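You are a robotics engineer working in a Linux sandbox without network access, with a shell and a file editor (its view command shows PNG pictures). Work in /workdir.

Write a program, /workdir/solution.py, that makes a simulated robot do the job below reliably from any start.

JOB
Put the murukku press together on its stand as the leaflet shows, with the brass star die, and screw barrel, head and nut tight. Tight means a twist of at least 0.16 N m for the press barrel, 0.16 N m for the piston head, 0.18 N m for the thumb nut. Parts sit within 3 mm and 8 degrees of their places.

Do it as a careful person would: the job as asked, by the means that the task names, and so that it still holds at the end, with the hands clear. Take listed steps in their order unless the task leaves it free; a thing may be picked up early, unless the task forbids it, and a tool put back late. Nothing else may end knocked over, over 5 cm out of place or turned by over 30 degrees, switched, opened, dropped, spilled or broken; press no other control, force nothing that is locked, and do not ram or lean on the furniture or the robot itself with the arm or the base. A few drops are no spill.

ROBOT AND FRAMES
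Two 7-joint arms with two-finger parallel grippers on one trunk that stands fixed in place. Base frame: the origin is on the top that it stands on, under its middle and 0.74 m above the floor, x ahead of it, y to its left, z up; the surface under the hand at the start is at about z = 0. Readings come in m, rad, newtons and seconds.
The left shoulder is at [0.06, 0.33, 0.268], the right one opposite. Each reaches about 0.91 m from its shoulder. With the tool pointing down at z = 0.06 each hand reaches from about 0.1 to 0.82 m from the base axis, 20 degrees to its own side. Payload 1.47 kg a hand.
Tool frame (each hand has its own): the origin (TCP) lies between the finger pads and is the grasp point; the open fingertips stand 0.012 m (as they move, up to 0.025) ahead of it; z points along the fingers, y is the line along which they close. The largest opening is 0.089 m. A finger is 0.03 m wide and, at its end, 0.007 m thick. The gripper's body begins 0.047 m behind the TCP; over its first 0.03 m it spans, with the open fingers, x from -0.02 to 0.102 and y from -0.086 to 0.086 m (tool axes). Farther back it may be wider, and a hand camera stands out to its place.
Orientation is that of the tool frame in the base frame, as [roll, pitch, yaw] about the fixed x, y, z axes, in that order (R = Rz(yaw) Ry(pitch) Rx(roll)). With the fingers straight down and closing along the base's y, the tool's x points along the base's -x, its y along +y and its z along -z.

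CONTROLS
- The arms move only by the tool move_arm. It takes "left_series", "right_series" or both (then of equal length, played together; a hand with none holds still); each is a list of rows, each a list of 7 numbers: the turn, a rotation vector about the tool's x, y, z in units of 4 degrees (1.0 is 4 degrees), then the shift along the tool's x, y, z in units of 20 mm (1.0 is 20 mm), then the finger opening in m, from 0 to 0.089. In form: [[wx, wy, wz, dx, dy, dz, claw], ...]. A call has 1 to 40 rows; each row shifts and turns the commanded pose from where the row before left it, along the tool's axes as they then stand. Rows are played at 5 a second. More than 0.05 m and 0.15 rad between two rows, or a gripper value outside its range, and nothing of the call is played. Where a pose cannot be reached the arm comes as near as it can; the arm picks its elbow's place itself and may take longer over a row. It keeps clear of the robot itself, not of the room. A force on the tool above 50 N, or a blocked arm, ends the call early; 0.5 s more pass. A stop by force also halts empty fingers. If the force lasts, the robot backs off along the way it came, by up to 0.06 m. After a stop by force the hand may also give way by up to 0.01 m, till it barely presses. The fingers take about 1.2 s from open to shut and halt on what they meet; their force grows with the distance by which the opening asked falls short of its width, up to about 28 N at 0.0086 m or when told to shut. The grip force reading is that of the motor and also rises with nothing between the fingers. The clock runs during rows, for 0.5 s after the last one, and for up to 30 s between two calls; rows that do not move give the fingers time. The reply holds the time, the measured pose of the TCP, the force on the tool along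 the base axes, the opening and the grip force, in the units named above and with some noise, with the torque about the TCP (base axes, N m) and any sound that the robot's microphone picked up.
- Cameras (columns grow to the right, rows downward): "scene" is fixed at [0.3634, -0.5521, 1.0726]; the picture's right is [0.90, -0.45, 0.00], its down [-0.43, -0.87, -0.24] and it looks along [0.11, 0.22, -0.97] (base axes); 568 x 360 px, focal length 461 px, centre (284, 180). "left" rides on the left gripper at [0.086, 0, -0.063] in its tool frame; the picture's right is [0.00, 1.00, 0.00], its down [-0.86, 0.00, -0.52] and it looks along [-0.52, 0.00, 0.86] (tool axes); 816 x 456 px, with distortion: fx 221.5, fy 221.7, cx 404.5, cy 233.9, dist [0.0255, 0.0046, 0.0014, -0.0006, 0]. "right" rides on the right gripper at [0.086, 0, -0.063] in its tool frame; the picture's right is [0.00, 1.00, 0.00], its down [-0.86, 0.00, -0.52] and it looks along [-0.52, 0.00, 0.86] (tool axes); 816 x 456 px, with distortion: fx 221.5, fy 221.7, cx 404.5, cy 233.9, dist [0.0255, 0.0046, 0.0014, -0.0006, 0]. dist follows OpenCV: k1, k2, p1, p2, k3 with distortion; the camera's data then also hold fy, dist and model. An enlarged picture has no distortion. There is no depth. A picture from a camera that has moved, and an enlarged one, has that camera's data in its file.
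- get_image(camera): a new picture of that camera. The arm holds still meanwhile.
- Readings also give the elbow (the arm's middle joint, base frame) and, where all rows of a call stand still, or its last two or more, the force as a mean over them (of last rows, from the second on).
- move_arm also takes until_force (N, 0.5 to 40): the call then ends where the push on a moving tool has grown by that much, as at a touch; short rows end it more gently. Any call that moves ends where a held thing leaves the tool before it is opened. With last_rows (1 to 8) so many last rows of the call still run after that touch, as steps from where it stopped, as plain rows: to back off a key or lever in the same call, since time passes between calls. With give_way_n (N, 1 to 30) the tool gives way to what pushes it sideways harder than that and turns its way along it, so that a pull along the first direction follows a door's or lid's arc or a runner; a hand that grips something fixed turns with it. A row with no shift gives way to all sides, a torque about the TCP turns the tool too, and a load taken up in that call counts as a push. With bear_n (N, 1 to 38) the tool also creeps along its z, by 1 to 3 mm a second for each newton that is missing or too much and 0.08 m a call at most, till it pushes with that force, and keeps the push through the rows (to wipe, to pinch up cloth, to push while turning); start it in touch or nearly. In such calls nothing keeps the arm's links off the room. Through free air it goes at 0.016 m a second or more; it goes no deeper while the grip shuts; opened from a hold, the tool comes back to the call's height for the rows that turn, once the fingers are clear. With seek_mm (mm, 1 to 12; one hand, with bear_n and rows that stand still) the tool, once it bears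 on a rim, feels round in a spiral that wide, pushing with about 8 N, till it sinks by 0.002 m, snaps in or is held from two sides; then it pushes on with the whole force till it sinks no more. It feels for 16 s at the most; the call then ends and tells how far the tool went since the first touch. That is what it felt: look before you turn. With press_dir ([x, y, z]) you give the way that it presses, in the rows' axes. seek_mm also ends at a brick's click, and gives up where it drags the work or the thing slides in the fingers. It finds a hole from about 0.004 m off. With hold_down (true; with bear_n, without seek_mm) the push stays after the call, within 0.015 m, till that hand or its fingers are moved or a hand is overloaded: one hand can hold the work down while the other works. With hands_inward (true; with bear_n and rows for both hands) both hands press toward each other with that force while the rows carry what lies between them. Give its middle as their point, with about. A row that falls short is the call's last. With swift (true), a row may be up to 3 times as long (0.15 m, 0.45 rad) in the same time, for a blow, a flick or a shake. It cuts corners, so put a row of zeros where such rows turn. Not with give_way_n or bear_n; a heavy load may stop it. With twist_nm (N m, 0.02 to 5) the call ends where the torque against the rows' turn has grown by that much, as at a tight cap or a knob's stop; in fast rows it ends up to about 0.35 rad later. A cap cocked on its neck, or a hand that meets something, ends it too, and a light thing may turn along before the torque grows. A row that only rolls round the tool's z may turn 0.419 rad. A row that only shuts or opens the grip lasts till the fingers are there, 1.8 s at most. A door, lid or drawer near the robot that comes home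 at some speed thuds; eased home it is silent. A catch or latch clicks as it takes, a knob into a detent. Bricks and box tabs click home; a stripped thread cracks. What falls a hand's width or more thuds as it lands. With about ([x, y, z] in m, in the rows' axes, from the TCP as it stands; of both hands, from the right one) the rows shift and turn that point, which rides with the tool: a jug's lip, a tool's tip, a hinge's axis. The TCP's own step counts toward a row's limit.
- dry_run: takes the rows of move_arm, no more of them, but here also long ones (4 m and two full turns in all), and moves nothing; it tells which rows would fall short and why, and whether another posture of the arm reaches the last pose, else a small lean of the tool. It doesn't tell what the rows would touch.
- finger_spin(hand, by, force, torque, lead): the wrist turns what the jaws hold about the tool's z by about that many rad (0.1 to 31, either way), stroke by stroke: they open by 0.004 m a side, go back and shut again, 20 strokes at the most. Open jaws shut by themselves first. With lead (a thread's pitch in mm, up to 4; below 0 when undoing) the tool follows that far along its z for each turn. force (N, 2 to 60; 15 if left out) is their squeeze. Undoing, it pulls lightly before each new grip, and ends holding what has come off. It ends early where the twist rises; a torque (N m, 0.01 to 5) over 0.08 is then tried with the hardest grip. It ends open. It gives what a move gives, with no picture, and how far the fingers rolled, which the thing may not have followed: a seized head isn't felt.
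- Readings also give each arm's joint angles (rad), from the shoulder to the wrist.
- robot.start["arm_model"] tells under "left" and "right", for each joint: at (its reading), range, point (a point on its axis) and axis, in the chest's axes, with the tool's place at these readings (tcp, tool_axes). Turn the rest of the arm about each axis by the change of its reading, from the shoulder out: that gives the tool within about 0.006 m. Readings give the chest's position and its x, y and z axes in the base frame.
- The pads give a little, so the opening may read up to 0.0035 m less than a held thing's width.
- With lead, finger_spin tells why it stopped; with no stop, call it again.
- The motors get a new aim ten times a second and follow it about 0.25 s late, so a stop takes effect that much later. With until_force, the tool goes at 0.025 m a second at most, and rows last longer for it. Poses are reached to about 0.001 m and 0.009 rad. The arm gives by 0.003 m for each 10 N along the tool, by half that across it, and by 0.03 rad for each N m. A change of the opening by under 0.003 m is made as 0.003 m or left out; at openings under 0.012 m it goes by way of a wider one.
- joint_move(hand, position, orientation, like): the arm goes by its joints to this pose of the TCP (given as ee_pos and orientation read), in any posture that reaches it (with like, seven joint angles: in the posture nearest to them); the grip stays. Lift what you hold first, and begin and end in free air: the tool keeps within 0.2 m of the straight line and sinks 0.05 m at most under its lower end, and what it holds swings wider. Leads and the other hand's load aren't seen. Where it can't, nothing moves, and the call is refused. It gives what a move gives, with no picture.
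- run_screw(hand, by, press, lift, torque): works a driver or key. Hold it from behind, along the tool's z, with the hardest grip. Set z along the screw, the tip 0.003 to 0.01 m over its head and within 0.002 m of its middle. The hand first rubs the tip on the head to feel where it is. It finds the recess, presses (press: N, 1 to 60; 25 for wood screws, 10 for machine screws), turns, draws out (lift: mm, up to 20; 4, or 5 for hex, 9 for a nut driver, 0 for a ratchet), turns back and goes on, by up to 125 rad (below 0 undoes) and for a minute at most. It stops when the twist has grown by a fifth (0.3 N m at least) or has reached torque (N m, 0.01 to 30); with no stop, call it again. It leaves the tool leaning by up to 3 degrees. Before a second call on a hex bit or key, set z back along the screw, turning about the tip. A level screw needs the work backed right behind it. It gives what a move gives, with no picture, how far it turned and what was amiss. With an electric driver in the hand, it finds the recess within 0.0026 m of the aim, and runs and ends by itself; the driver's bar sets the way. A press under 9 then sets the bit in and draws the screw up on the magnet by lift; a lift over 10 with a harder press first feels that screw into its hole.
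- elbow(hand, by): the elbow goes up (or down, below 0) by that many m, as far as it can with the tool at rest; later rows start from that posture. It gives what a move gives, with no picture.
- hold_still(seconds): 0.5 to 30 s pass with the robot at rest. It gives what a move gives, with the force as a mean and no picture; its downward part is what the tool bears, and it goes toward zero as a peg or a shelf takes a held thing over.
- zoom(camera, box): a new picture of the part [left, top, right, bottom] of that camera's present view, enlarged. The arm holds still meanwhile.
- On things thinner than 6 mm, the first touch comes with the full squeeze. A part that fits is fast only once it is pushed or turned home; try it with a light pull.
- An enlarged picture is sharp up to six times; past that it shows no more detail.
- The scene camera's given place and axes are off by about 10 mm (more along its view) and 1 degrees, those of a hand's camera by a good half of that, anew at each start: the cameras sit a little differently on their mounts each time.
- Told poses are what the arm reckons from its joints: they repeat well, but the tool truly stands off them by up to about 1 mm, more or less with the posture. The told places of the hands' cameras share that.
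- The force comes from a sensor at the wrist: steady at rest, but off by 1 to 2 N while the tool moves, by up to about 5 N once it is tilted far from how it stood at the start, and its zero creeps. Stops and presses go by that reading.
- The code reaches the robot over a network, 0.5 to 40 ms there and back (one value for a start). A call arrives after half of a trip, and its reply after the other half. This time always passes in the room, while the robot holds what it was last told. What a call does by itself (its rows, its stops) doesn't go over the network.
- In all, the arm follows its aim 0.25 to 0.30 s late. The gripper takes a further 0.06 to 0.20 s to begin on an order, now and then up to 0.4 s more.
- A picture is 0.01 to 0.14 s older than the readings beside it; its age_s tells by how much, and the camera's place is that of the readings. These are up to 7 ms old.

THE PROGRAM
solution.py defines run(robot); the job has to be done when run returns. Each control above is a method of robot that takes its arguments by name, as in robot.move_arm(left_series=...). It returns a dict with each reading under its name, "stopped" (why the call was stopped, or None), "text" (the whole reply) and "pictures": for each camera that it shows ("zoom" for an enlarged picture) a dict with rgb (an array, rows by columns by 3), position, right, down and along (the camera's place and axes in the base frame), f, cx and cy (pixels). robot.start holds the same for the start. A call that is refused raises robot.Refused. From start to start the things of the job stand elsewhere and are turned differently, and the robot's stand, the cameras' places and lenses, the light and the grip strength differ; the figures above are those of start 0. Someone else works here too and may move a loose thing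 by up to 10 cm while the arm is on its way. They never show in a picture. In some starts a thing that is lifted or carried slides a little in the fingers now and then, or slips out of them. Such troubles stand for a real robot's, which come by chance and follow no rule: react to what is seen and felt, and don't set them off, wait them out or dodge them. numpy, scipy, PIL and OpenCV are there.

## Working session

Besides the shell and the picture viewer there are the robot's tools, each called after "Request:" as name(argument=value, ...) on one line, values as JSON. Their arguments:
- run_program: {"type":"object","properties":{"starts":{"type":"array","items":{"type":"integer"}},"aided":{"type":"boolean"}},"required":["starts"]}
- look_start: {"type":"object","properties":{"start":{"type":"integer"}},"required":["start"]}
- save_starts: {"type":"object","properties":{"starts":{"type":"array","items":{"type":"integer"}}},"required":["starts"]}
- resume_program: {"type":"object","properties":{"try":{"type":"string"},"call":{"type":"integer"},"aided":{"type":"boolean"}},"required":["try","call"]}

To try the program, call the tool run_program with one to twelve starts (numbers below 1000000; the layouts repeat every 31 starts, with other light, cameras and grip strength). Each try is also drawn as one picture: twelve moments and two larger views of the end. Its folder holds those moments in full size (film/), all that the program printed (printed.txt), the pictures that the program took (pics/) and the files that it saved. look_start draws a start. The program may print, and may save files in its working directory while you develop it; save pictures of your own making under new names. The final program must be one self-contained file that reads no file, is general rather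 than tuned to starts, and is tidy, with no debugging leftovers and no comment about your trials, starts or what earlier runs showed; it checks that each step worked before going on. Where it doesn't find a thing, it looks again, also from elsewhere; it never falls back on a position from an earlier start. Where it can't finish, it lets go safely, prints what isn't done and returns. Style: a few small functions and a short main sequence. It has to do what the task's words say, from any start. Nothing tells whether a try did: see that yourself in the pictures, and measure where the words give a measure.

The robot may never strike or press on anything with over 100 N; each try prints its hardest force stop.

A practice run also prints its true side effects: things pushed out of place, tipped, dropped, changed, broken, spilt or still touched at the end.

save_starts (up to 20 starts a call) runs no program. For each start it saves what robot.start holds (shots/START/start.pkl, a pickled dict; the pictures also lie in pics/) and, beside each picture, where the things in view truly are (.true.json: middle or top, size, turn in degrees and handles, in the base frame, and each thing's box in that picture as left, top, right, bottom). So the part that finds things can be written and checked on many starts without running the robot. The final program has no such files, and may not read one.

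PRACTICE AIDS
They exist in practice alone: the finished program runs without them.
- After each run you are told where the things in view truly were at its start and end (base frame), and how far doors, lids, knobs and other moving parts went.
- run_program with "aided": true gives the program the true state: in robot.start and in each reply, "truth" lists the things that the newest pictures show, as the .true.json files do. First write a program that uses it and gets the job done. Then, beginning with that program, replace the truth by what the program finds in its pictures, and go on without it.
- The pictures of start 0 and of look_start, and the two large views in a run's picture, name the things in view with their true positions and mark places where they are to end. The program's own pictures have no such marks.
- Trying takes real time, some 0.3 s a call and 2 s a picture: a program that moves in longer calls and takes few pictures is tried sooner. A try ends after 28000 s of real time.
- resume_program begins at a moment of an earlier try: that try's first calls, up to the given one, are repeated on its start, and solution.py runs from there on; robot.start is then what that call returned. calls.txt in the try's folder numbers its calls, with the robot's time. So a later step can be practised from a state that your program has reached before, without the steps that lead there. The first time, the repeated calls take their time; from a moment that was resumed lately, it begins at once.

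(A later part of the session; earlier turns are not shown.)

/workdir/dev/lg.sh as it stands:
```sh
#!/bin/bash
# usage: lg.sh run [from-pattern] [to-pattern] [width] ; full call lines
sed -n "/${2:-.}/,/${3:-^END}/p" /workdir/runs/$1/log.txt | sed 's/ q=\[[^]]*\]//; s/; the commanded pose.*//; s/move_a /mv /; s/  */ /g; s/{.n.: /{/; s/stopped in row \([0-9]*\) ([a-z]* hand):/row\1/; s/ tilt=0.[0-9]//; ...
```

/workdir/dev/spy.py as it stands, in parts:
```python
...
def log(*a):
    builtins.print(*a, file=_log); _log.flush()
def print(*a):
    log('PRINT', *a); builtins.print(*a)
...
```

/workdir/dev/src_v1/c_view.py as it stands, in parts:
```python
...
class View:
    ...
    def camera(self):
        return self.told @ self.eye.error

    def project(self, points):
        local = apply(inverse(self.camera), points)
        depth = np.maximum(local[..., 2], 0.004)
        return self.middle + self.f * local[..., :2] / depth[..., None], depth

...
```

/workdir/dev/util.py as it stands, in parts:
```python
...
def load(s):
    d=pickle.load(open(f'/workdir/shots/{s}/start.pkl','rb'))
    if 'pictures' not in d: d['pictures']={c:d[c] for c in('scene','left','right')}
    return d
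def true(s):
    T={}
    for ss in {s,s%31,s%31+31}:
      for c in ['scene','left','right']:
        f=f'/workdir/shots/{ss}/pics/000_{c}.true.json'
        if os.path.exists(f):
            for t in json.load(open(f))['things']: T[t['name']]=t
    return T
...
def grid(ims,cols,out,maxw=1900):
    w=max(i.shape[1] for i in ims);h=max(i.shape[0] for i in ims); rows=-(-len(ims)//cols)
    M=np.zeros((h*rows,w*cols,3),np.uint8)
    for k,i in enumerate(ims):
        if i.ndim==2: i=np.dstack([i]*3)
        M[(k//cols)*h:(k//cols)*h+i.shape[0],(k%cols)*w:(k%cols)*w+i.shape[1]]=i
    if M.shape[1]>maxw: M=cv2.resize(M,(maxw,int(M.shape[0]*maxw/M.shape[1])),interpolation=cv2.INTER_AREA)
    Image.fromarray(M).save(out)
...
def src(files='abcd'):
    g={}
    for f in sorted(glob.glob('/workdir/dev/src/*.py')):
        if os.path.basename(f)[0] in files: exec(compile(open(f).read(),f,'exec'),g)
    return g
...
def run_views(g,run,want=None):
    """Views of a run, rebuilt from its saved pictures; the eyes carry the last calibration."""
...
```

View /workdir/dev/o.png

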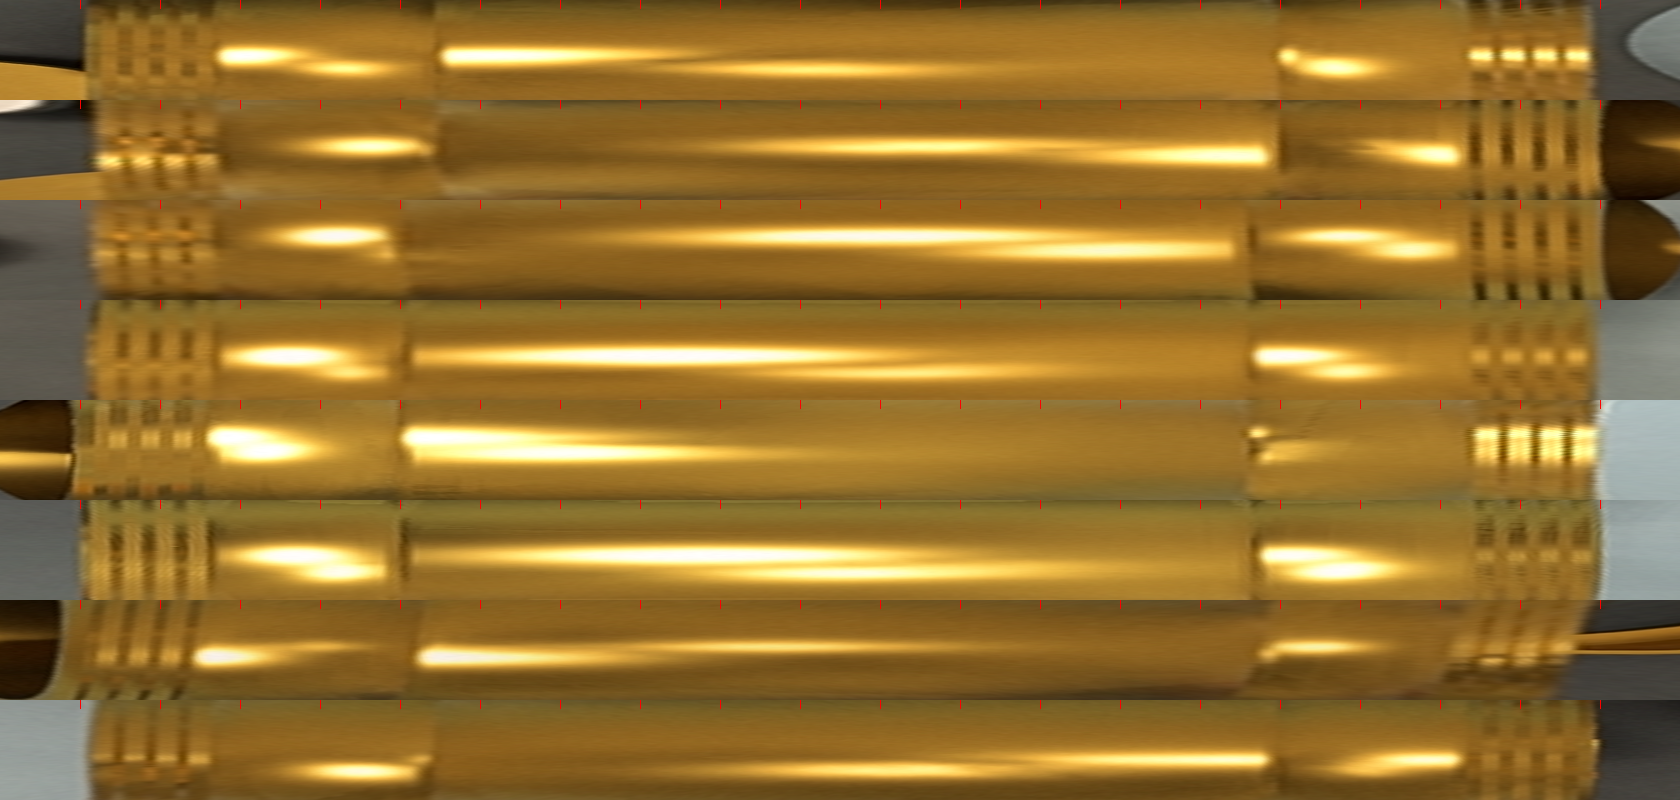

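```bash
cd /workdir/dev; python - <<'E'
from util import *
for n in ['press barrel','piston head','die ring','thumb nut','crank']:
    print(n,[true(s).get(n,{}).get('tilt') for s in range(31)])
E
for s in 3 2 0 18 13 1; do echo $s; ./lg.sh 031_start$s 'STEP -1' 'put_down' | grep -e '= inspect barrel' -e 'until_force: 6' | tail -2 | cut -c1-120; done; for d in ../runs/*/shots.pkl; do python - $d <<'E'
import pickle,sys
S=pickle.load(open(sys.argv[1],'rb'))
n=sum(s['tag']=='inspect barrel' and 60<s['truth'].get('press barrel',{}).get('tilt',0)<120 for s in S)
if n: print(sys.argv[1].split('/')[2],n,end=' | ')
E
done
```

```text
press barrel [90, 78, 90, 90, 90, 90, 90, 90, 101, 90, 90, 90, 90, 100, 90, 90, 90, 90, 90, 90, 90, 90, 90, 90, 90, 90, 90, 90, 90, 90, 90]
piston head [93, 84, 84, 74, 84, 84, 84, 84, 84, 84, 84, 83, 84, 84, 74, 84, 84, 74, 74, 93, 84, 84, 93, 84, 93, 74, 84, 84, 84, 84, 84]
die ring [0, 0, 0, 18, 0, 0, 0, 0, 0, 0, 0, 21, 20, 0, 21, 0, 25, 0, 0, 0, 0, 0, 0, 0, 21, 0, 0, 0, 0, 22, 0]
thumb nut [0, 60, 0, 0, 33, 0, 0, 0, 0, 0, 0, 0, 0, 0, 0, 0, 0, 0, 0, 0, 0, 0, 0, 47, 0, 0, 59, 0, 0, 0, 0]
crank [0, 0, 0, 0, 0, 0, 88, 0, 11, 0, 11, 0, 0, 0, 0, 0, 0, 0, 0, 0, 0, 0, None, 0, 12, 27, 0, 0, 0, 0, 0]
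3
 = inspect barrel True [0.39 0.4837 0.0392] tilt 89.8 true [0.39, 0.484, 0.037] tilt 90 yaw 56.0
 #54 mv l {14, until_force: 6} t=128 p=[0.3515 0.4955 0.0474] tilt=49.7 yaw=164 f=[0.3 -0.2 0.7] tq=[0.04 0.11 0.02] w=0
2
 = inspect barrel True [0.3494 0.4297 0.0381] tilt 89.8 true [0.349, 0.43, 0.037] tilt 90 yaw -86.0
 #78 mv l {14, until_force: 6} t=168 p=[0.3863 0.4309 0.0497] tilt=30.4 yaw=-177 f=[0.3 -0.5 0.4] tq=[0.05 0.01 -0.05] w
0
 = inspect barrel True [0.2381 0.0254 0.0398] tilt 89.0 true [0.239, 0.026, 0.037] tilt 90 yaw 169.0
 #102 mv r {14, until_force: 6} t=219 p=[0.2317 -0.0129 0.0499] tilt=41.2 yaw=-100 f=[-0.1 -0.1 -0.2] tq=[0.02 -0.02 -0.
18
 = inspect barrel True [0.4342 0.5662 0.0383] tilt 90.4 true [0.435, 0.567, 0.037] tilt 90 yaw -159.0
 #53 mv l {14, until_force: 6} t=126 p=[0.433 0.5277 0.0483] tilt=40.6 yaw=-91 f=[-0.4 -0.3 0.5] tq=[-0.01 -0.05 -0.04] 
13
 = inspect barrel True [0.3885 0.2112 0.0342] tilt 100.4 true [0.39, 0.211, 0.033] tilt 100 yaw -77.0
 #73 mv l {14, until_force: 6} t=167 p=[0.3519 0.1989 0.0504] tilt=40.5 yaw=-165 f=[-0.1 0. 0.2] tq=[-0.02 0.02 0. ] w=0
1
 = inspect barrel True [0.7211 0.2566 0.0355] tilt 102.1 true [0.721, 0.255, 0.034] tilt 78 yaw -73.0
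 #64 mv l {14, until_force: 6} t=126 p=[0.7114 0.2927 0.0527] tilt=37.9 yaw=106 f=[0.1 -0.1 0.4] tq=[0.05 0.01 0. ] w=0.
023_start0 2 | 023_start1 2 | 023_start13 2 | 025_start11 2 | 025_start16 2 | 025_start18 2 | 025_start20 2 | 025_start22 2 | 025_start24 2 | 025_start25 2 | 025_start26 2 | 025_start29 2 | 025_start3 2 | 025_start6 2 | 025_start8 2 | 027_start2 2 | 027_start28 2 | 029_start0 6 | 029_start1 2 | 029_start13 2 | 029_start18 2 | 029_start2 2 | 031_start0 8 | 031_start1 2 | 031_start13 2 | 031_start18 2 | 031_start2 2 | 031_start3 2 | 
```

```bash
cd /workdir/dev; cat > t26.py <<'E'
from util import *
g=src('abcdefg'); B=g['make_things']()['barrel']; out=[]
for d in sorted(glob.glob('/workdir/runs/*/shots.pkl')):
    run=d.split('/')[3]
    try: S,_=run_views(g,run,lambda sh:sh['tag'] in('inspect barrel',) and 60<sh['truth'].get('press barrel',{}).get('tilt',0)<120)
    except Exception as e: print(run,e); continue
    A=[sh for sh in S if 'view' in sh]
    for k in range(0,len(A)-1,2):
        V=A[k:k+2]; t=V[0]['truth']['press barrel']; best=None
        for a in range(0,180,20):
            f=g['pose'](t['centre'],g['turn'](np.radians(a)*g['Z'])@g['turn'](np.pi/2*g['X']))@g['pose'](-B.middle)
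            r=g['fit'](B,f,[sh['view'] for sh in V])
            if best is None or r[1]>best[1]: best=r
        f=best[0]; strips=[]
        for sh in V:
            v=sh['view']; c=g['apply'](g['inverse'](f),v.camera[:3,3]); a0=np.arctan2(c[1],c[0])
            z,a=np.meshgrid(np.arange(-25,501)*.0002,a0+np.linspace(-.9,.9,40))
            u,_=v.project(g['apply'](f,np.dstack([.025*np.cos(a),.025*np.sin(a),z])))
            strips.append(cv2.remap(v.rgb,u[...,0].astype('f4'),u[...,1].astype('f4'),cv2.INTER_LINEAR))
        out.append((run,np.degrees(g['bearing'](f[:3,2])),best[1],strips,f,[(sh['file'],sh['view'].camera) for sh in V]))
pickle.dump(out,open('strips.pkl','wb')); print(len(out))
E
python t26.py; cat > t27.py <<'E'
from util import *
from scipy import ndimage
out=pickle.load(open('strips.pkl','rb')); ims=[]
for run,b,m,strips,*_ in out:
    for s in strips:
        L=np.log(s[...,1].astype('f4')+10); P=np.abs(ndimage.gaussian_filter(L,(1,1.2),order=(0,1))).mean(0)
        im=np.vstack([s[::4],np.repeat(np.uint8(np.clip(P*4000,0,255))[None,:,None],3,2).repeat(6,0)]); im=cv2.resize(im,None,fx=1.7,fy=1.5,interpolation=cv2.INTER_LINEAR)
        cv2.putText(im,run[:3]+'_'+run[9:],(400,12),0,.45,(255,0,0),1); ims.append(im)
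grid(ims,2,'o.png')
E
python t27.py
```

```text
028_start28 [Errno 2] No such file or directory: '/workdir/runs/028_start28/pics/000_left.json'
33
```

View /workdir/dev/o.png

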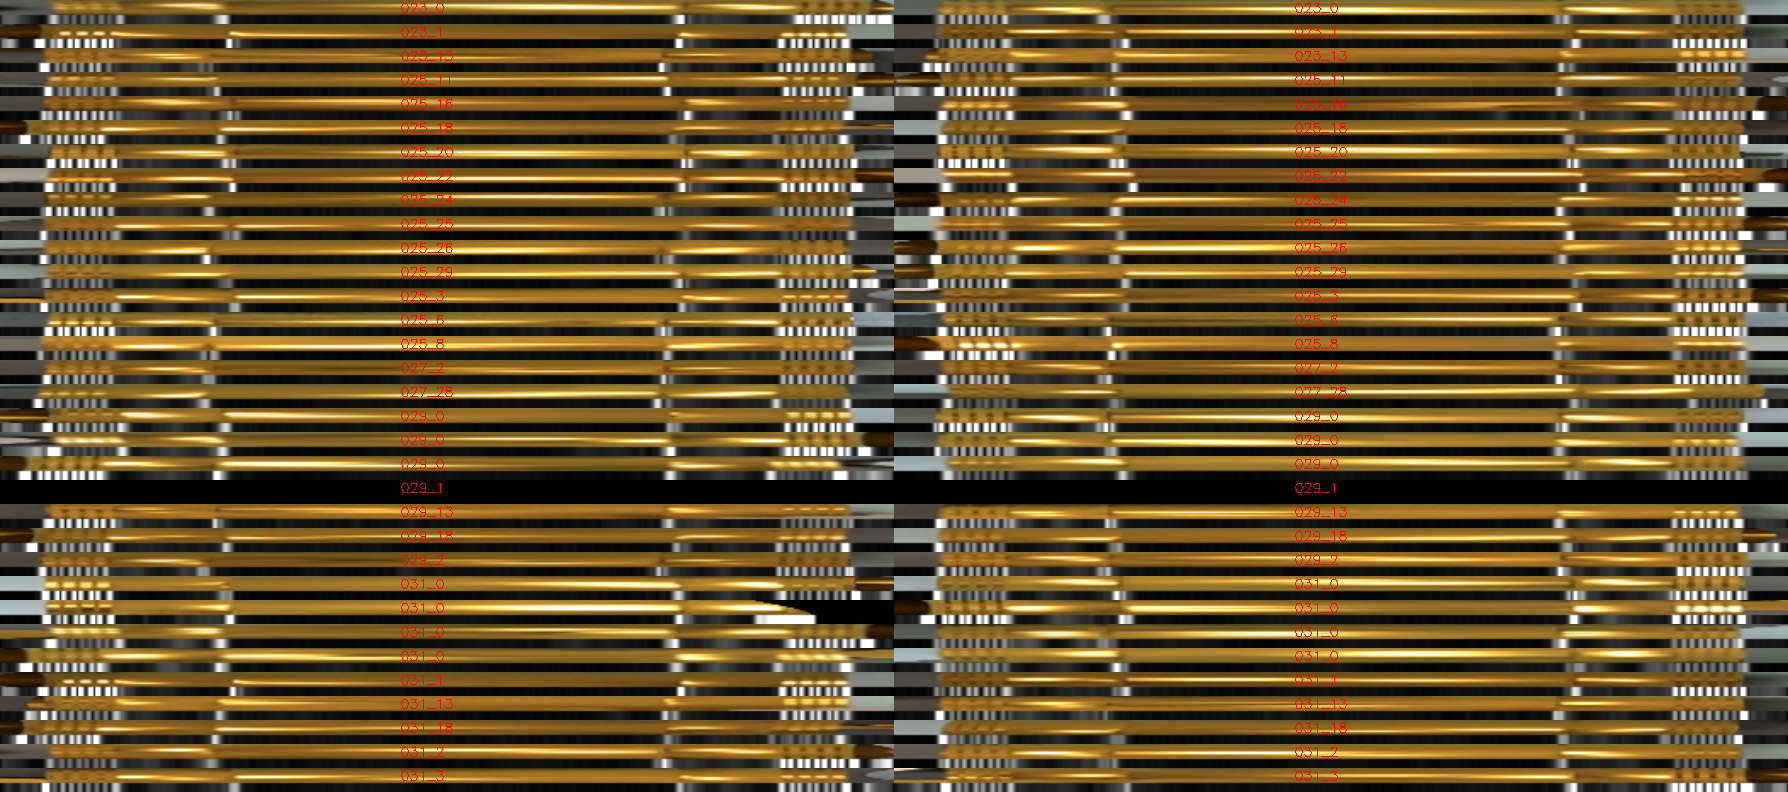

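```bash
cd /workdir/dev; cat > t27.py <<'E'
from util import *
from scipy import ndimage
out=pickle.load(open('strips.pkl','rb'))
s_=np.arange(-25,501)*.2
def band(P):
    t=np.minimum(P,np.percentile(P[(s_>1)&(s_<8)],70))
    step=np.convolve(t,np.r_[-np.ones(11),np.ones(11)],'same')
    edge=np.argmax(np.where((s_>5.5)&(s_<11.5),step,-9))
    groove=np.argmax(np.where((s_>s_[edge]+10)&(s_<s_[edge]+15),ndimage.gaussian_filter1d(P,2.5),-9))
    return s_[groove]-s_[edge]
for run,b,m,strips,*_ in out:
    r=[]
    for s in strips:
        L=np.log(s[...,1].astype('f4')+10); P=np.abs(ndimage.gaussian_filter(L,(1,1.2),order=(0,1))).mean(0)
        r+=[band(P),band(P[::-1])]
    r=np.array(r); print(run,'%.0f %.2f'%(b,m),r.round(1),'%.1f'%((r[1]-r[0]+r[3]-r[2])/2))
E
python t27.py
```

```text
023_start0 59 0.99 [11.2 13.  10.8 12.4] 1.7
023_start1 -74 0.96 [12.8 11.4 12.2 11.4] -1.1
023_start13 17 0.91 [10.8 13.6 10.6 13.2] 2.7
025_start11 67 0.95 [11.4 13.2 11.  13.2] 2.0
025_start16 25 0.99 [13.  11.  13.  10.8] -2.1
025_start18 -91 0.96 [13.  11.2 13.  11.2] -1.8
025_start20 -25 0.99 [13.  11.2 13.4 11.2] -2.0
025_start22 -35 0.91 [13.4 11.  13.4 10.6] -2.6
025_start24 71 0.97 [11.  13.  11.2 13.2] 2.0
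025_start25 -64 0.96 [13.  11.  13.2 11. ] -2.1
025_start26 -83 0.95 [11.2 13.2 11.  12.8] 1.9
025_start29 -32 0.96 [13.4 11.2 13.4 11.2] -2.2
025_start3 -17 0.90 [13.2 11.2 13.2 11. ] -2.1
025_start6 5 1.00 [11.2 13.  11.  13. ] 1.9
025_start8 -60 0.93 [10.4 12.8 10.4 12.8] 2.4
027_start2 3 1.00 [10.8 13.4 11.2 13. ] 2.2
027_start28 -62 0.94 [11.2 13.2 11.4 13. ] 1.8
029_start0 59 0.97 [11.2 13.  11.  12.6] 1.7
029_start0 59 0.93 [10.6 12.8 11.  12.8] 2.0
029_start0 -121 0.94 [13.  11.  12.2 10.2] -2.0
029_start1 -90 0.00 [10.2 10.2 10.2 10.2] 0.0
029_start13 17 0.94 [11.2 13.  10.4 12.8] 2.1
029_start18 -91 0.95 [13.2 11.4 13.2 11.2] -1.9
029_start2 3 1.00 [11.  13.6 11.  13.2] 2.4
031_start0 -121 0.97 [13.  11.2 12.6 11. ] -1.7
031_start0 -100 0.91 [13.4 10.  13.  11.4] -2.5
031_start0 80 0.93 [11.  13.  10.  12.6] 2.3
031_start0 -100 0.93 [13.  11.  12.4 10. ] -2.2
031_start1 -74 0.97 [12.8 11.4 12.2 11.4] -1.1
031_start13 17 0.93 [11.2 13.  11.6 13.2] 1.7
031_start18 -91 0.93 [13.  11.4 12.8 11. ] -1.7
031_start2 3 0.99 [10.8 12.8 10.2 13.2] 2.5
031_start3 -17 0.89 [13.  11.2 12.8 11. ] -1.8
```

```bash
cd /workdir; dev/lg.sh 031_start1 'STEP 3' END 215 | sed 's/ tq=\[[^]]*\]//; s/the held thing left the tool/LEFT/' | grep -v -e '^> last' -e '^> calib' | cut -c1-200 | head -120
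```

```text
==== STEP 3 head screwed on call 234 real 521 cpu 80
 = choose_plan head left False
> inspect head left
 #236 mv l {14} t=461 p=[0.2067 -0.0954 0.1433] yaw=-120 f=[0.5 -0.4 0. ] w=0.0888 g=0 
 #239 mv l {20} t=467 p=[0.2073 -0.0954 0.1425] yaw=120 f=[0.6 -0.5 0.1] w=0.0888 g=0 
 = inspect head True [0.2082 -0.0957 0.0399] tilt 84.6 true [0.208, -0.097, 0.04] tilt 84 yaw 42.0
 = choose_plan head left False
> pick head left
 #241 dry left left hand would fall short: row 8, 9, 10, 11 (row 8: the arm would meet the other arm; short by 0.007 m and 0.209 rad; another posture of the arm reaches the last pose)
 #242 dry left left hand would fall short: row 8, 9, 10, 11 (row 8: the arm would meet the other arm; short by 0.004 m and 0.105 rad; another posture of the arm reaches the last pose)
 #243 dry left left hand would fall short: row 8, 9, 10, 11 (row 8: the arm would meet the other arm; short by 0.003 m and 0.122 rad; another posture of the arm reaches the last pose)
 #244 dry left left hand would fall short: row 8, 9, 10, 11 (row 8: the arm would meet the other arm; short by 0.007 m and 0.105 rad; another posture of the arm reaches the last pose)
 #245 dry left left hand would fall short: row 9, 10, 11 (row 9: the arm would meet the other arm; short by 0.07 m and 0.0 rad; another posture of the arm reaches the last pose)
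 #246 dry left left hand would fall short: row 9, 10, 11 (row 9: the arm would meet the other arm; short by 0.07 m and 0.0 rad; another posture of the arm reaches the last pose)
 #247 dry left left hand would fall short: row 9, 10, 11 (row 9: the arm would meet the other arm; short by 0.07 m and 0.0 rad; another posture of the arm reaches the last pose)
 #249 mv l {20} t=478 p=[0.1785 -0.1255 0.12 ] tilt=24.6 yaw=-139 f=[0.5 -0.6 0. ] w=0.0720 g=0 
 fit last_look head 0.82 [0.0002 -0.0005 -0. -0. 0. 0.0045]
 #251 mv l {1} t=479 p=[0.1877 -0.1158 0.093 ] tilt=24.6 yaw=-139 f=[0.5 -0.3 -0.1] w=0.0720 g=0 
 #252 mv l {14, until_force: 6} t=482 p=[0.1992 -0.1031 0.0561] tilt=24.6 yaw=-139 f=[0.4 -0.8 0.4] w=0.0720 g=0 
 #253 mv l {1} t=484 p=[0.1992 -0.1034 0.0564] tilt=24.8 yaw=-139 f=[0.6 -0.4 0.2] w=0.0575 g=28 
 #254 mv l {4} t=485 p=[0.1988 -0.1037 0.0964] tilt=25.0 yaw=-139 f=[0.3 -0.6 -2.7] w=0.0575 g=27 
> put_down left
 #256 mv l {18} t=491 p=[0.2744 0.0259 0.1078] tilt=21.2 yaw=-148 f=[0.4 -0.8 0.4] w=0.0085 g=1 row11 LEFT
< TROUBLE in put_down : the left arm was stopped: row11 LEFT
PRINT Setback: the left arm was stopped: row11 LEFT
> recover
 #257 mv l {1} t=492 p=[0.2742 0.0259 0.1078] tilt=21.2 yaw=-148 f=[0.3 -0.7 0.2] w=0.0000 g=22 
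 #258 mv l {1} t=493 p=[0.2742 0.026 0.1077] tilt=21.2 yaw=-148 f=[0.3 -0.7 0.1] w=0.0120 g=0 
 #259 mv l {4} t=494 p=[0.29 0.0345 0.1544] tilt=21.2 yaw=-148 f=[0.3 -0.6 -0.1] w=0.0120 g=0 
> search head
 #261 mv l {8} t=499 p=[0.368 0.0501 0.2699] yaw=-165 f=[0. -0.7 -0.4] w=0.0888 g=0 
 #264 mv l {33} t=507 p=[0.2706 0.0235 0.2701] yaw=15 f=[0.1 -1. 0.2] w=0.0888 g=0 
 = identify head True [0.2279 -0.0067 0.0388] tilt 73.7 true [0.228, -0.008, 0.038] tilt 74 yaw 90.0
 = choose_plan head left False
> inspect head left
 #267 mv l {6} t=513 p=[0.2274 -0.0072 0.1425] yaw=0 f=[0. -0.6 0.4] w=0.0888 g=0 
 #270 mv l {26} t=519 p=[0.2277 -0.0074 0.1423] yaw=135 f=[0.1 -0.6 0.3] w=0.0888 g=0 
 = inspect head True [0.2289 -0.0072 0.0386] tilt 74.1 true [0.228, -0.008, 0.038] tilt 74 yaw 90.0
 = choose_plan head left False
> pick head left
 #273 mv l {18} t=527 p=[0.1769 -0.0392 0.112 ] tilt=34.0 yaw=28 f=[0.3 -0.6 0.2] w=0.0720 g=0 
 fit last_look head 1.00 [-0.0018 0.0046 -0. 0. -0. 0.0621]
 #275 mv l {1} t=528 p=[0.1911 -0.0301 0.0868] tilt=34.0 yaw=28 f=[0.1 -0.6 0.4] w=0.0720 g=0 
 #276 mv l {14, until_force: 6} t=532 p=[0.2104 -0.0179 0.0533] tilt=34.0 yaw=28 f=[0.2 -0.8 0.4] w=0.0720 g=0 
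 #277 mv l {1} t=534 p=[0.2104 -0.0181 0.0535] tilt=34.0 yaw=28 f=[0.1 -0.7 0.6] w=0.0575 g=28 
 #278 mv l {5} t=535 p=[0.2105 -0.0178 0.0934] tilt=34.1 yaw=28 f=[0.2 -0.9 -2.5] w=0.0575 g=28 
> put_down left
 #280 mv l {20} t=541 p=[0.3776 0.0754 0.1299] tilt=39.9 yaw=30 f=[0.1 -0.6 -2.5] w=0.0575 g=27 
> look_in_hand left
 fit look_in_hand head 0.98 [-0.001 0.0006 -0.0004 -0.0132 0.0187 0.0001]
 = look_in_hand head None slid [0. 0. 0. 0. 0. 0.] [0.3701 0.0711 0.1056] true [0.37, 0.071, 0.106] tilt 1 yaw 61.0
 #282 mv l {1} t=542 p=[0.3776 0.075 0.125 ] tilt=39.9 yaw=30 f=[0. -0.8 -2. ] w=0.0575 g=28 
 #283 mv l {32, until_force: 3} t=548 p=[0.3769 0.0745 0.09 ] tilt=39.8 yaw=30 f=[0.1 -0.6 -2.5] w=0.0575 g=27 row27 FORCE
 #284 mv l {1} t=549 p=[0.3769 0.0745 0.09 ] tilt=39.8 yaw=30 f=[0.2 -0.6 0.4] w=0.0720 g=0 
 #285 mv l {5} t=551 p=[0.4164 0.0974 0.1437] tilt=39.8 yaw=30 f=[0.2 -0.5 0.2] w=0.0720 g=0 
 = choose_plan head left True
> inspect head left
 #287 mv l {11} t=556 p=[0.3703 0.0708 0.2015] yaw=15 f=[0.1 -0.6 0. ] w=0.0888 g=0 
 #290 mv l {32} t=563 p=[0.37 0.0706 0.2012] yaw=-165 f=[0.1 -0.9 0.3] w=0.0888 g=0 
 = inspect head True [0.3698 0.0717 0.0655] tilt 0.0 true [0.369, 0.071, 0.065] tilt 0 yaw 61.0
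 = choose_plan head left True
> pick head left
 #293 mv l {12} t=568 p=[0.37 0.0723 0.1635] yaw=140 f=[0.4 -0.9 0.5] w=0.0720 g=0 
 fit last_look head 0.94 [-0.0011 0.0004 -0. 0. 0. 0.0274]
 #295 mv l {1} t=569 p=[0.3698 0.0728 0.1326] yaw=140 f=[0.3 -0.6 0.5] w=0.0720 g=0 
 #296 mv l {1} t=570 p=[0.3702 0.0717 0.1329] yaw=141 f=[0.3 -0.9 0.2] w=0.0720 g=0 
 #297 mv l {14, until_force: 6} t=574 p=[0.3704 0.0709 0.0922] yaw=141 f=[0.1 -0.7 0.2] w=0.0720 g=0 
 #298 mv l {1} t=575 p=[0.3704 0.0707 0.0924] yaw=141 f=[0.2 -0.7 0.5] w=0.0573 g=28 
 #299 mv l {4} t=577 p=[0.3699 0.071 0.1322] yaw=141 f=[0.1 -0.4 -2.5] w=0.0573 g=27 
 #301 mv l {17} t=579 p=[0.3692 0.0706 0.2493] yaw=141 f=[0.3 -0.8 0.2] w=0.0069 g=2 row5 LEFT
PRINT Setback: the left arm was stopped: row5 LEFT
> recover
 #302 mv l {1} t=580 p=[0.3693 0.0706 0.2493] yaw=141 f=[0.3 -0.7 0.1] w=0.0000 g=22 
 #303 mv l {1} t=581 p=[0.3693 0.0706 0.2493] yaw=141 f=[0.3 -0.8 0.1] w=0.0120 g=0 
 #304 mv l {4} t=582 p=[0.3689 0.0701 0.2992] yaw=141 f=[0. -0.9 -0.3] w=0.0120 g=0 
> search head
 #306 mv l {10} t=587 p=[0.3951 -0.0263 0.2699] yaw=105 f=[0. -0.4 0.3] w=0.0888 g=0 
 #309 mv l {32} t=594 p=[0.3694 0.0706 0.27 ] yaw=-75 f=[0.1 -0.7 0.1] w=0.0888 g=0 
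 = identify head True [0.3885 0.0969 0.0269] tilt 84.0 true [0.388, 0.096, 0.028] tilt 84 yaw 112.0
 = choose_plan head left False
> inspect head left
 #312 mv l {12} t=601 p=[0.3881 0.0968 0.1403] yaw=-120 f=[0.3 -0.9 0.4] w=0.0888 g=0 
 #315 mv l {22} t=606 p=[0.3885 0.0963 0.1405] yaw=105 f=[0. -0.6 0.3] w=0.0888 g=0 
 = inspect head True [0.3881 0.0962 0.0276] tilt 84.4 true [0.388, 0.096, 0.028] tilt 84 yaw 112.0
 = choose_plan head left False
> pick head left
 #318 mv l {13} t=613 p=[0.4285 0.1554 0.0889] tilt=44.6 yaw=57 f=[0.1 -0.7 0.3] w=0.0720 g=0 
 fit last_look head 0.83 [0.0005 0.0012 -0. -0. 0. 0.0058]
 #320 mv l {1} t=614 p=[0.4175 0.1391 0.0672] tilt=44.6 yaw=57 f=[-0.3 -0.7 0.4] w=0.0720 g=0 
 #321 mv l {14, until_force: 6} t=617 p=[0.4009 0.1153 0.0386] tilt=44.6 yaw=57 f=[0.3 -0.7 0.7] w=0.0720 g=0 
 #322 mv l {1} t=619 p=[0.4006 0.1152 0.0385] tilt=44.6 yaw=57 f=[0.1 -0.7 0.7] w=0.0573 g=27 
 #323 mv l {5} t=621 p=[0.4002 0.1155 0.078 ] tilt=44.4 yaw=57 f=[0.3 -0.5 -2.3] w=0.0573 g=28 
> put_down left
 #325 mv l {20} t=627 p=[0.4032 0.0745 0.1297] tilt=39.9 yaw=45 f=[0.2 -1. -2.8] w=0.0573 g=27 
> look_in_hand left
 fit look_in_hand head 0.96 [0.0014 0.0015 0.0005 -0.0281 0.0226 -0. ]
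 = look_in_hand head None slid [0. 0. 0. 0. 0. 0.] [0.4093 0.0805 0.1054] true [0.409, 0.08, 0.106] tilt 1 yaw 53.0
 #327 mv l {1} t=628 p=[0.4035 0.0746 0.1249] tilt=39.9 yaw=45 f=[0.2 -0.9 -2.4] w=0.0573 g=28 
 #328 mv l {32, until_force: 3} t=634 p=[0.4035 0.0755 0.09 ] tilt=39.9 yaw=45 f=[0. -1. -2.6] w=0.0573 g=28 row27 FORCE
 #329 mv l {1} t=635 p=[0.4037 0.0747 0.09 ] tilt=39.9 yaw=45 f=[-0.1 -1. 0.1] w=0.0720 g=0 
 #330 mv l {5} t=636 p=[0.3717 0.0432 0.1436] tilt=40.1 yaw=45 f=[0.4 -0.7 0.3] w=0.0720 g=0 
 = choose_plan head left True
> inspect head left
 #332 mv l {12} t=641 p=[0.4095 0.0801 0.201 ] yaw=60 f=[0.2 -0.9 0. ] w=0.0888 g=0 
 #333 mv l {1} t=642 p=[0.4093 0.0823 0.2008] yaw=60 f=[0.5 -1. 0.2] w=0.0888 g=0 
 #336 mv l {32} t=650 p=[0.4096 0.0823 0.2012] yaw=-120 f=[0. -0.8 0.2] w=0.0888 g=0 
 = inspect head True [0.4105 0.0819 0.0655] tilt 0.0 true [0.41, 0.081, 0.065] tilt 0 yaw 53.0
 = choose_plan head left True
> pick head left
 #339 mv l {17} t=656 p=[0.4106 0.082 0.1636] yaw=147 f=[0.3 -0.5 -0.4] w=0.0720 g=0 
 fit last_look head 0.95 [-0.0012 0.0001 -0. 0. 0. 0.0368]
 #341 mv l {1} t=657 p=[0.4097 0.0825 0.1328] yaw=147 f=[0.1 -0.4 0.2] w=0.0720 g=0 
 #342 mv l {14, until_force: 6} t=660 p=[0.4103 0.0819 0.0928] yaw=147 f=[0.3 -0.5 0.4] w=0.0720 g=0 
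 #343 mv l {1} t=662 p=[0.4102 0.0816 0.0929] yaw=147 f=[0.1 -0.9 0.4] w=0.0575 g=27 
 #344 mv l {4} t=663 p=[0.4103 0.0828 0.1326] yaw=147 f=[0.2 -0.5 0. ] w=0.0271 g=2 row4 LEFT
< TROUBLE in pick head : the left arm was stopped: row4 LEFT
PRINT Setback: the left arm was stopped: row4 LEFT
> recover
 #345 mv l {1} t=664 p=[0.4103 0.0826 0.1327] yaw=147 f=[-0.4 -0.9 0.4] w=0.0080 g=27 
> put_down left
```

View /workdir/runs/031_start1/film.png

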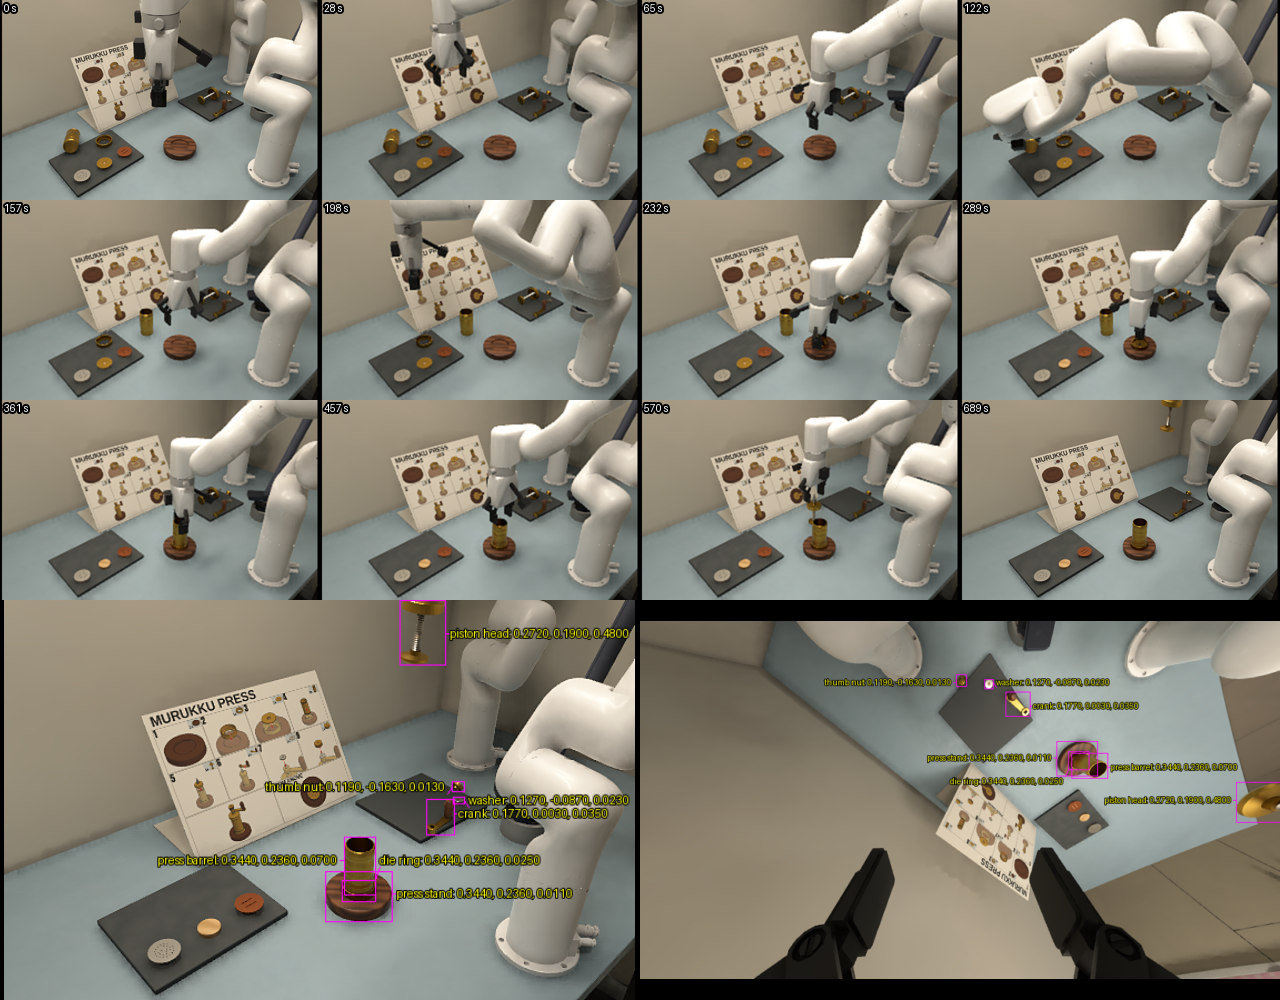

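```bash
cd /workdir; dev/lg.sh 031_start1 '#345 ' END 260 | sed 's/ tq=\[[^]]*\]//; s/the held thing left the tool/LEFT/' | cut -c1-220; grep -h -e '#35[0-9] m' -e '#36[0-9] m' runs/031_start1/log.txt | grep -o -e '^ *#[0-9]*' -e 'q=\[[^]]*\] ' | grep -v tq | tr '\n' ' ' | cut -c1-1500; echo; dev/lg.sh 031_start3 'STEP 4' END 260 | grep -B12 -A14 'left the tool;\? *$' | sed 's/ tq=\[[^]]*\]//; s/the held thing left the tool/LEFT/' | cut -c1-170 | head -40
```

```text
 #345 mv l {1} t=664 p=[0.4103 0.0826 0.1327] yaw=147 f=[-0.4 -0.9 0.4] w=0.0080 g=27 
> put_down left
 #347 mv l {7} t=667 p=[0.4091 0.0804 0.1331] yaw=150 f=[-0.4 -2.1 0.9] w=0.0080 g=28 
> look_in_hand left
 fit look_in_hand head 0.15 [0.0006 -0.0001 -0.0006 0.0501 0.0869 -0.0002]
 = look_in_hand head None slid [0. 0. 0. 0. 0. 0.] [0.4091 0.0803 0.1057] true [0.409, 0.079, 0.066] tilt 1 yaw 60.0
 #349 mv l {1} t=668 p=[0.4111 0.0796 0.133 ] yaw=150 f=[-1.8 -2.8 9.9] w=0.0080 g=28 
 #350 mv l {1} t=669 p=[0.4112 0.0796 0.1327] yaw=150 f=[-3. -3.8 20. ] w=0.0080 g=28 
 #351 mv l {1} t=670 p=[0.4111 0.0797 0.1326] yaw=150 f=[-4.2 -5.1 28.6] w=0.0080 g=28 
< TROUBLE in put_down : the left arm fell short
< TROUBLE in recover : the left arm fell short
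PRINT Setback: the left arm fell short.
> recover
 #352 mv l {1} t=670 p=[0.4111 0.0797 0.1326] yaw=150 f=[-4.1 -5. 28.4] w=0.0080 g=28 
> put_down left
 #354 mv l {7} t=673 p=[0.4108 0.0801 0.1325] yaw=150 f=[-1.8 -7.3 26.3] w=0.0080 g=28 
 #355 mv l {1} t=674 p=[0.4096 0.0809 0.1325] yaw=150 f=[0.4 -8. 24.4] w=0.0080 g=27 
> look_in_hand left
 fit look_in_hand head 0.14 [0.0003 -0.0002 -0.0007 0.05 0.0869 0.0004]
 = look_in_hand head None slid [0. 0. 0. 0. 0. 0.] [0.4097 0.0809 0.1051] true [0.41, 0.08, 0.066] tilt 2 yaw 60.0
 #357 mv l {1} t=675 p=[0.4104 0.0798 0.1325] yaw=150 f=[-2.2 -8.6 34.4] w=0.0080 g=28 
 #358 mv l {1} t=676 p=[0.4112 0.0796 0.1323] yaw=150 f=[-4.9 -9.3 45.7] w=0.0080 g=28 
 #359 mv l {1} t=677 p=[0.4114 0.0794 0.1324] yaw=150 f=[0.1 -1.1 0.9] w=0.0080 g=28 stops so far: 1, the hardest at 55 N | row1 the force on the tool passed its limit at 55 N (the readings are from after the stop)
< TROUBLE in put_down : the left arm was stopped: row1 the force on the tool passed its limit at 55 N (the readings are from after the stop)
< TROUBLE in recover : the left arm was stopped: row1 the force on the tool passed its limit at 55 N (the readings are from after the stop)
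PRINT Setback: the left arm was stopped: row1 the force on the tool passed its limit at 55 N (the readings are from after the stop)
> recover
 #360 mv l {1} t=678 p=[0.4113 0.0796 0.1324] yaw=150 f=[0.6 -0.9 0.8] w=0.0080 g=28 stops so far: 1, the hardest at 55 N
> put_down left
 #362 mv l {7} t=681 p=[0.4096 0.0808 0.1338] yaw=150 f=[0.7 -1.9 3.1] w=0.0080 g=28 stops so far: 1, the hardest at 55 N
> look_in_hand left
 fit look_in_hand head 0.11 [-0.0004 0.0004 0.0008 0.0567 0.0991 -0.001 ]
 = look_in_hand head None slid [0. 0. 0. 0. 0. 0.] [0.4095 0.0806 0.1064] true [0.412, 0.078, 0.067] tilt 4 yaw 60.0
 #364 mv l {1} t=682 p=[0.4115 0.0797 0.1335] yaw=150 f=[0.3 -2.6 12.5] w=0.0080 g=28 stops so far: 1, the hardest at 55 N
 #365 mv l {1} t=682 p=[0.4121 0.0792 0.133 ] yaw=150 f=[1.2 -4.3 21.6] w=0.0080 g=28 stops so far: 1, the hardest at 55 N
 #366 mv l {1} t=683 p=[0.4118 0.0798 0.1333] yaw=150 f=[2.5 -5.7 31.1] w=0.0080 g=28 stops so far: 1, the hardest at 55 N
< TROUBLE in put_down : the left arm fell short
< TROUBLE in recover : the left arm fell short
PRINT Setback: the left arm fell short.
> withdraw
 #368 mv l {20} t=688 p=[0.2685 0.1885 0.5385] tilt=1.5 yaw=147 f=[0.3 -0.6 -2.7] w=0.0080 g=28 stops so far: 1, the hardest at 55 N
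 #369 mv l {1} t=688 p=[0.2683 0.192 0.5501] yaw=147 f=[0.2 -0.9 -2.4] w=0.0080 g=28 stops so far: 1, the hardest at 55 N
PRINT Not done: head screwed on, crank on the square, washer on the stud, nut screwed on
END real 773 cpu 128
  #350 q=[-0.01  0.11  0.  ]  q=[-1.  -0.6  1.5  2.3  0.7  1.  -0.5]    #351 q=[-0.16  0.13 -0.04]  q=[-1.  -0.6  1.5  2.3  0.7  1.  -0.4]    #352 q=[-0.16  0.13 -0.02]  q=[-1.  -0.6  1.5  2.3  0.7  1.  -0.4]    #354 q=[-0.31  0.11  0.01]  q=[-1.  -0.6  1.5  2.3  0.7  1.  -0.4]    #355 q=[-0.39  0.11  0.06]  q=[-1.  -0.6  1.5  2.3  0.7  1.  -0.4]    #357 q=[-0.34  0.27  0.05]  q=[-1.  -0.6  1.5  2.3  0.7  1.  -0.4]    #358 q=[-0.35  0.28 -0.05]  q=[-1.  -0.6  1.5  2.3  0.7  1.  -0.4]    #359 q=[ 0.08  0.03 -0.02]  q=[-1.  -0.6  1.5  2.3  0.7  1.  -0.4]    #360 q=[ 0.11 -0.01 -0.01]  q=[-1.  -0.6  1.5  2.3  0.7  1.  -0.4]    #362 q=[-0.02 -0.01  0.  ]  q=[-1.  -0.6  1.5  2.3  0.7  1.  -0.4]    #364 q=[ 0.06  0.03 -0.01]  q=[-1.  -0.6  1.5  2.3  0.7  1.  -0.4]    #365 q=[-0.13  0.   -0.02]  q=[-1.  -0.6  1.5  2.3  0.7  1.  -0.4]    #366 q=[-0.22 -0.11  0.03]  q=[-1.  -0.6  1.5  2.3  0.7  1.  -0.4]    #368 q=[ 0.09  0.05 -0.02]  q=[-0.6 -0.6  0.5  1.5  0.3  2.2 -0.5]    #369 q=[ 0.13  0.04 -0.02]  q=[-0.5 -0.6  0.5  1.5  0.3  2.2 -0.5]  

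 #591 mv r {4} t=1115 p=[0.3649 -0.3212 0.1402] yaw=120 f=[-0.8 0. -0.7] w=0.0883 g=0 
 #594 mv r {29} t=1122 p=[0.3644 -0.3207 0.1399] yaw=-75 f=[-0.3 -0.2 -0.7] w=0.0883 g=0 
 = inspect nut True [0.3646 -0.3206 0.007 ] tilt 0.0 true [0.365, -0.319, 0.007] tilt 0 yaw -46.0
 = choose_plan nut right True
> pick nut right
 #597 mv r {18} t=1128 p=[0.3637 -0.3206 0.0992] yaw=-176 f=[-0.9 0.1 -0.4] w=0.0419 g=0 
> last_look nut right
 fit last_look nut 0.98 [-0.0011 0.0012 0. -0. 0. -0.0133]
 #599 mv r {1} t=1129 p=[0.3642 -0.3214 0.0701] yaw=-176 f=[-0.2 -0.3 0.1] w=0.0419 g=0 
 #600 mv r {14, until_force: 6} t=1133 p=[0.3641 -0.3209 0.0286] yaw=-176 f=[-0.6 -0.1 -0.2] w=0.0419 g=0 
 #601 mv r {1} t=1134 p=[0.3639 -0.321 0.0289] yaw=-176 f=[-0.9 -0.3 0.1] w=0.0275 g=22 
 #602 mv r {4} t=1136 p=[0.3639 -0.3206 0.0694] yaw=-176 f=[-1. 0. -1.2] w=0.0275 g=22 
 #604 mv r {26} t=1139 p=[0.3511 -0.1229 0.1224] tilt=10.8 yaw=-159 f=[-0.5 -0.4 -0.7] w=0.0000 g=16 row10 LEFT
PRINT Setback: the right arm was stopped: row10 LEFT
> recover
 #605 mv r {1} t=1139 p=[0.351 -0.1227 0.1224] tilt=10.7 yaw=-159 f=[-0.7 -0.3 -0.4] w=0.0000 g=18 
 #606 mv r {1} t=1140 p=[0.3511 -0.1227 0.1223] tilt=10.7 yaw=-159 f=[-0.6 -0.2 -0.5] w=0.0120 g=0 
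 #607 mv r {4} t=1142 p=[0.3451 -0.1147 0.172 ] tilt=10.6 yaw=-159 f=[-0.8 -0.1 -0.6] w=0.0120 g=0 
> search nut
 #609 mv r {6} t=1146 p=[0.4536 -0.1254 0.27 ] yaw=-180 f=[-0.8 0. -0.5] w=0.0888 g=0 
 #612 mv r {29} t=1153 p=[0.3536 -0.126 0.2707] yaw=0 f=[-0.3 -0.5 -0.4] w=0.0888 g=0 
 = identify nut True [0.3587 -0.1795 0.019 ] tilt 0.0 true [0.358, -0.178, 0.019] tilt 0 yaw -28.0
 = choose_plan nut left True
> gauge_stack left
> calibrate left
 #615 mv r {23} t=1161 p=[0.2492 -0.1664 0.5505] yaw=-139 f=[-1. -0.2 -0.6] w=0.0888 g=0 
 #617 mv l {14} t=1165 p=[0.3317 0.2234 0.2569] yaw=-135 f=[-0.2 -0.4 0.5] w=0.0888 g=0 
 #620 mv l {26} t=1172 p=[0.3321 0.1741 0.2568] yaw=90 f=[-0.6 -0.5 0.3] w=0.0888 g=0 
```

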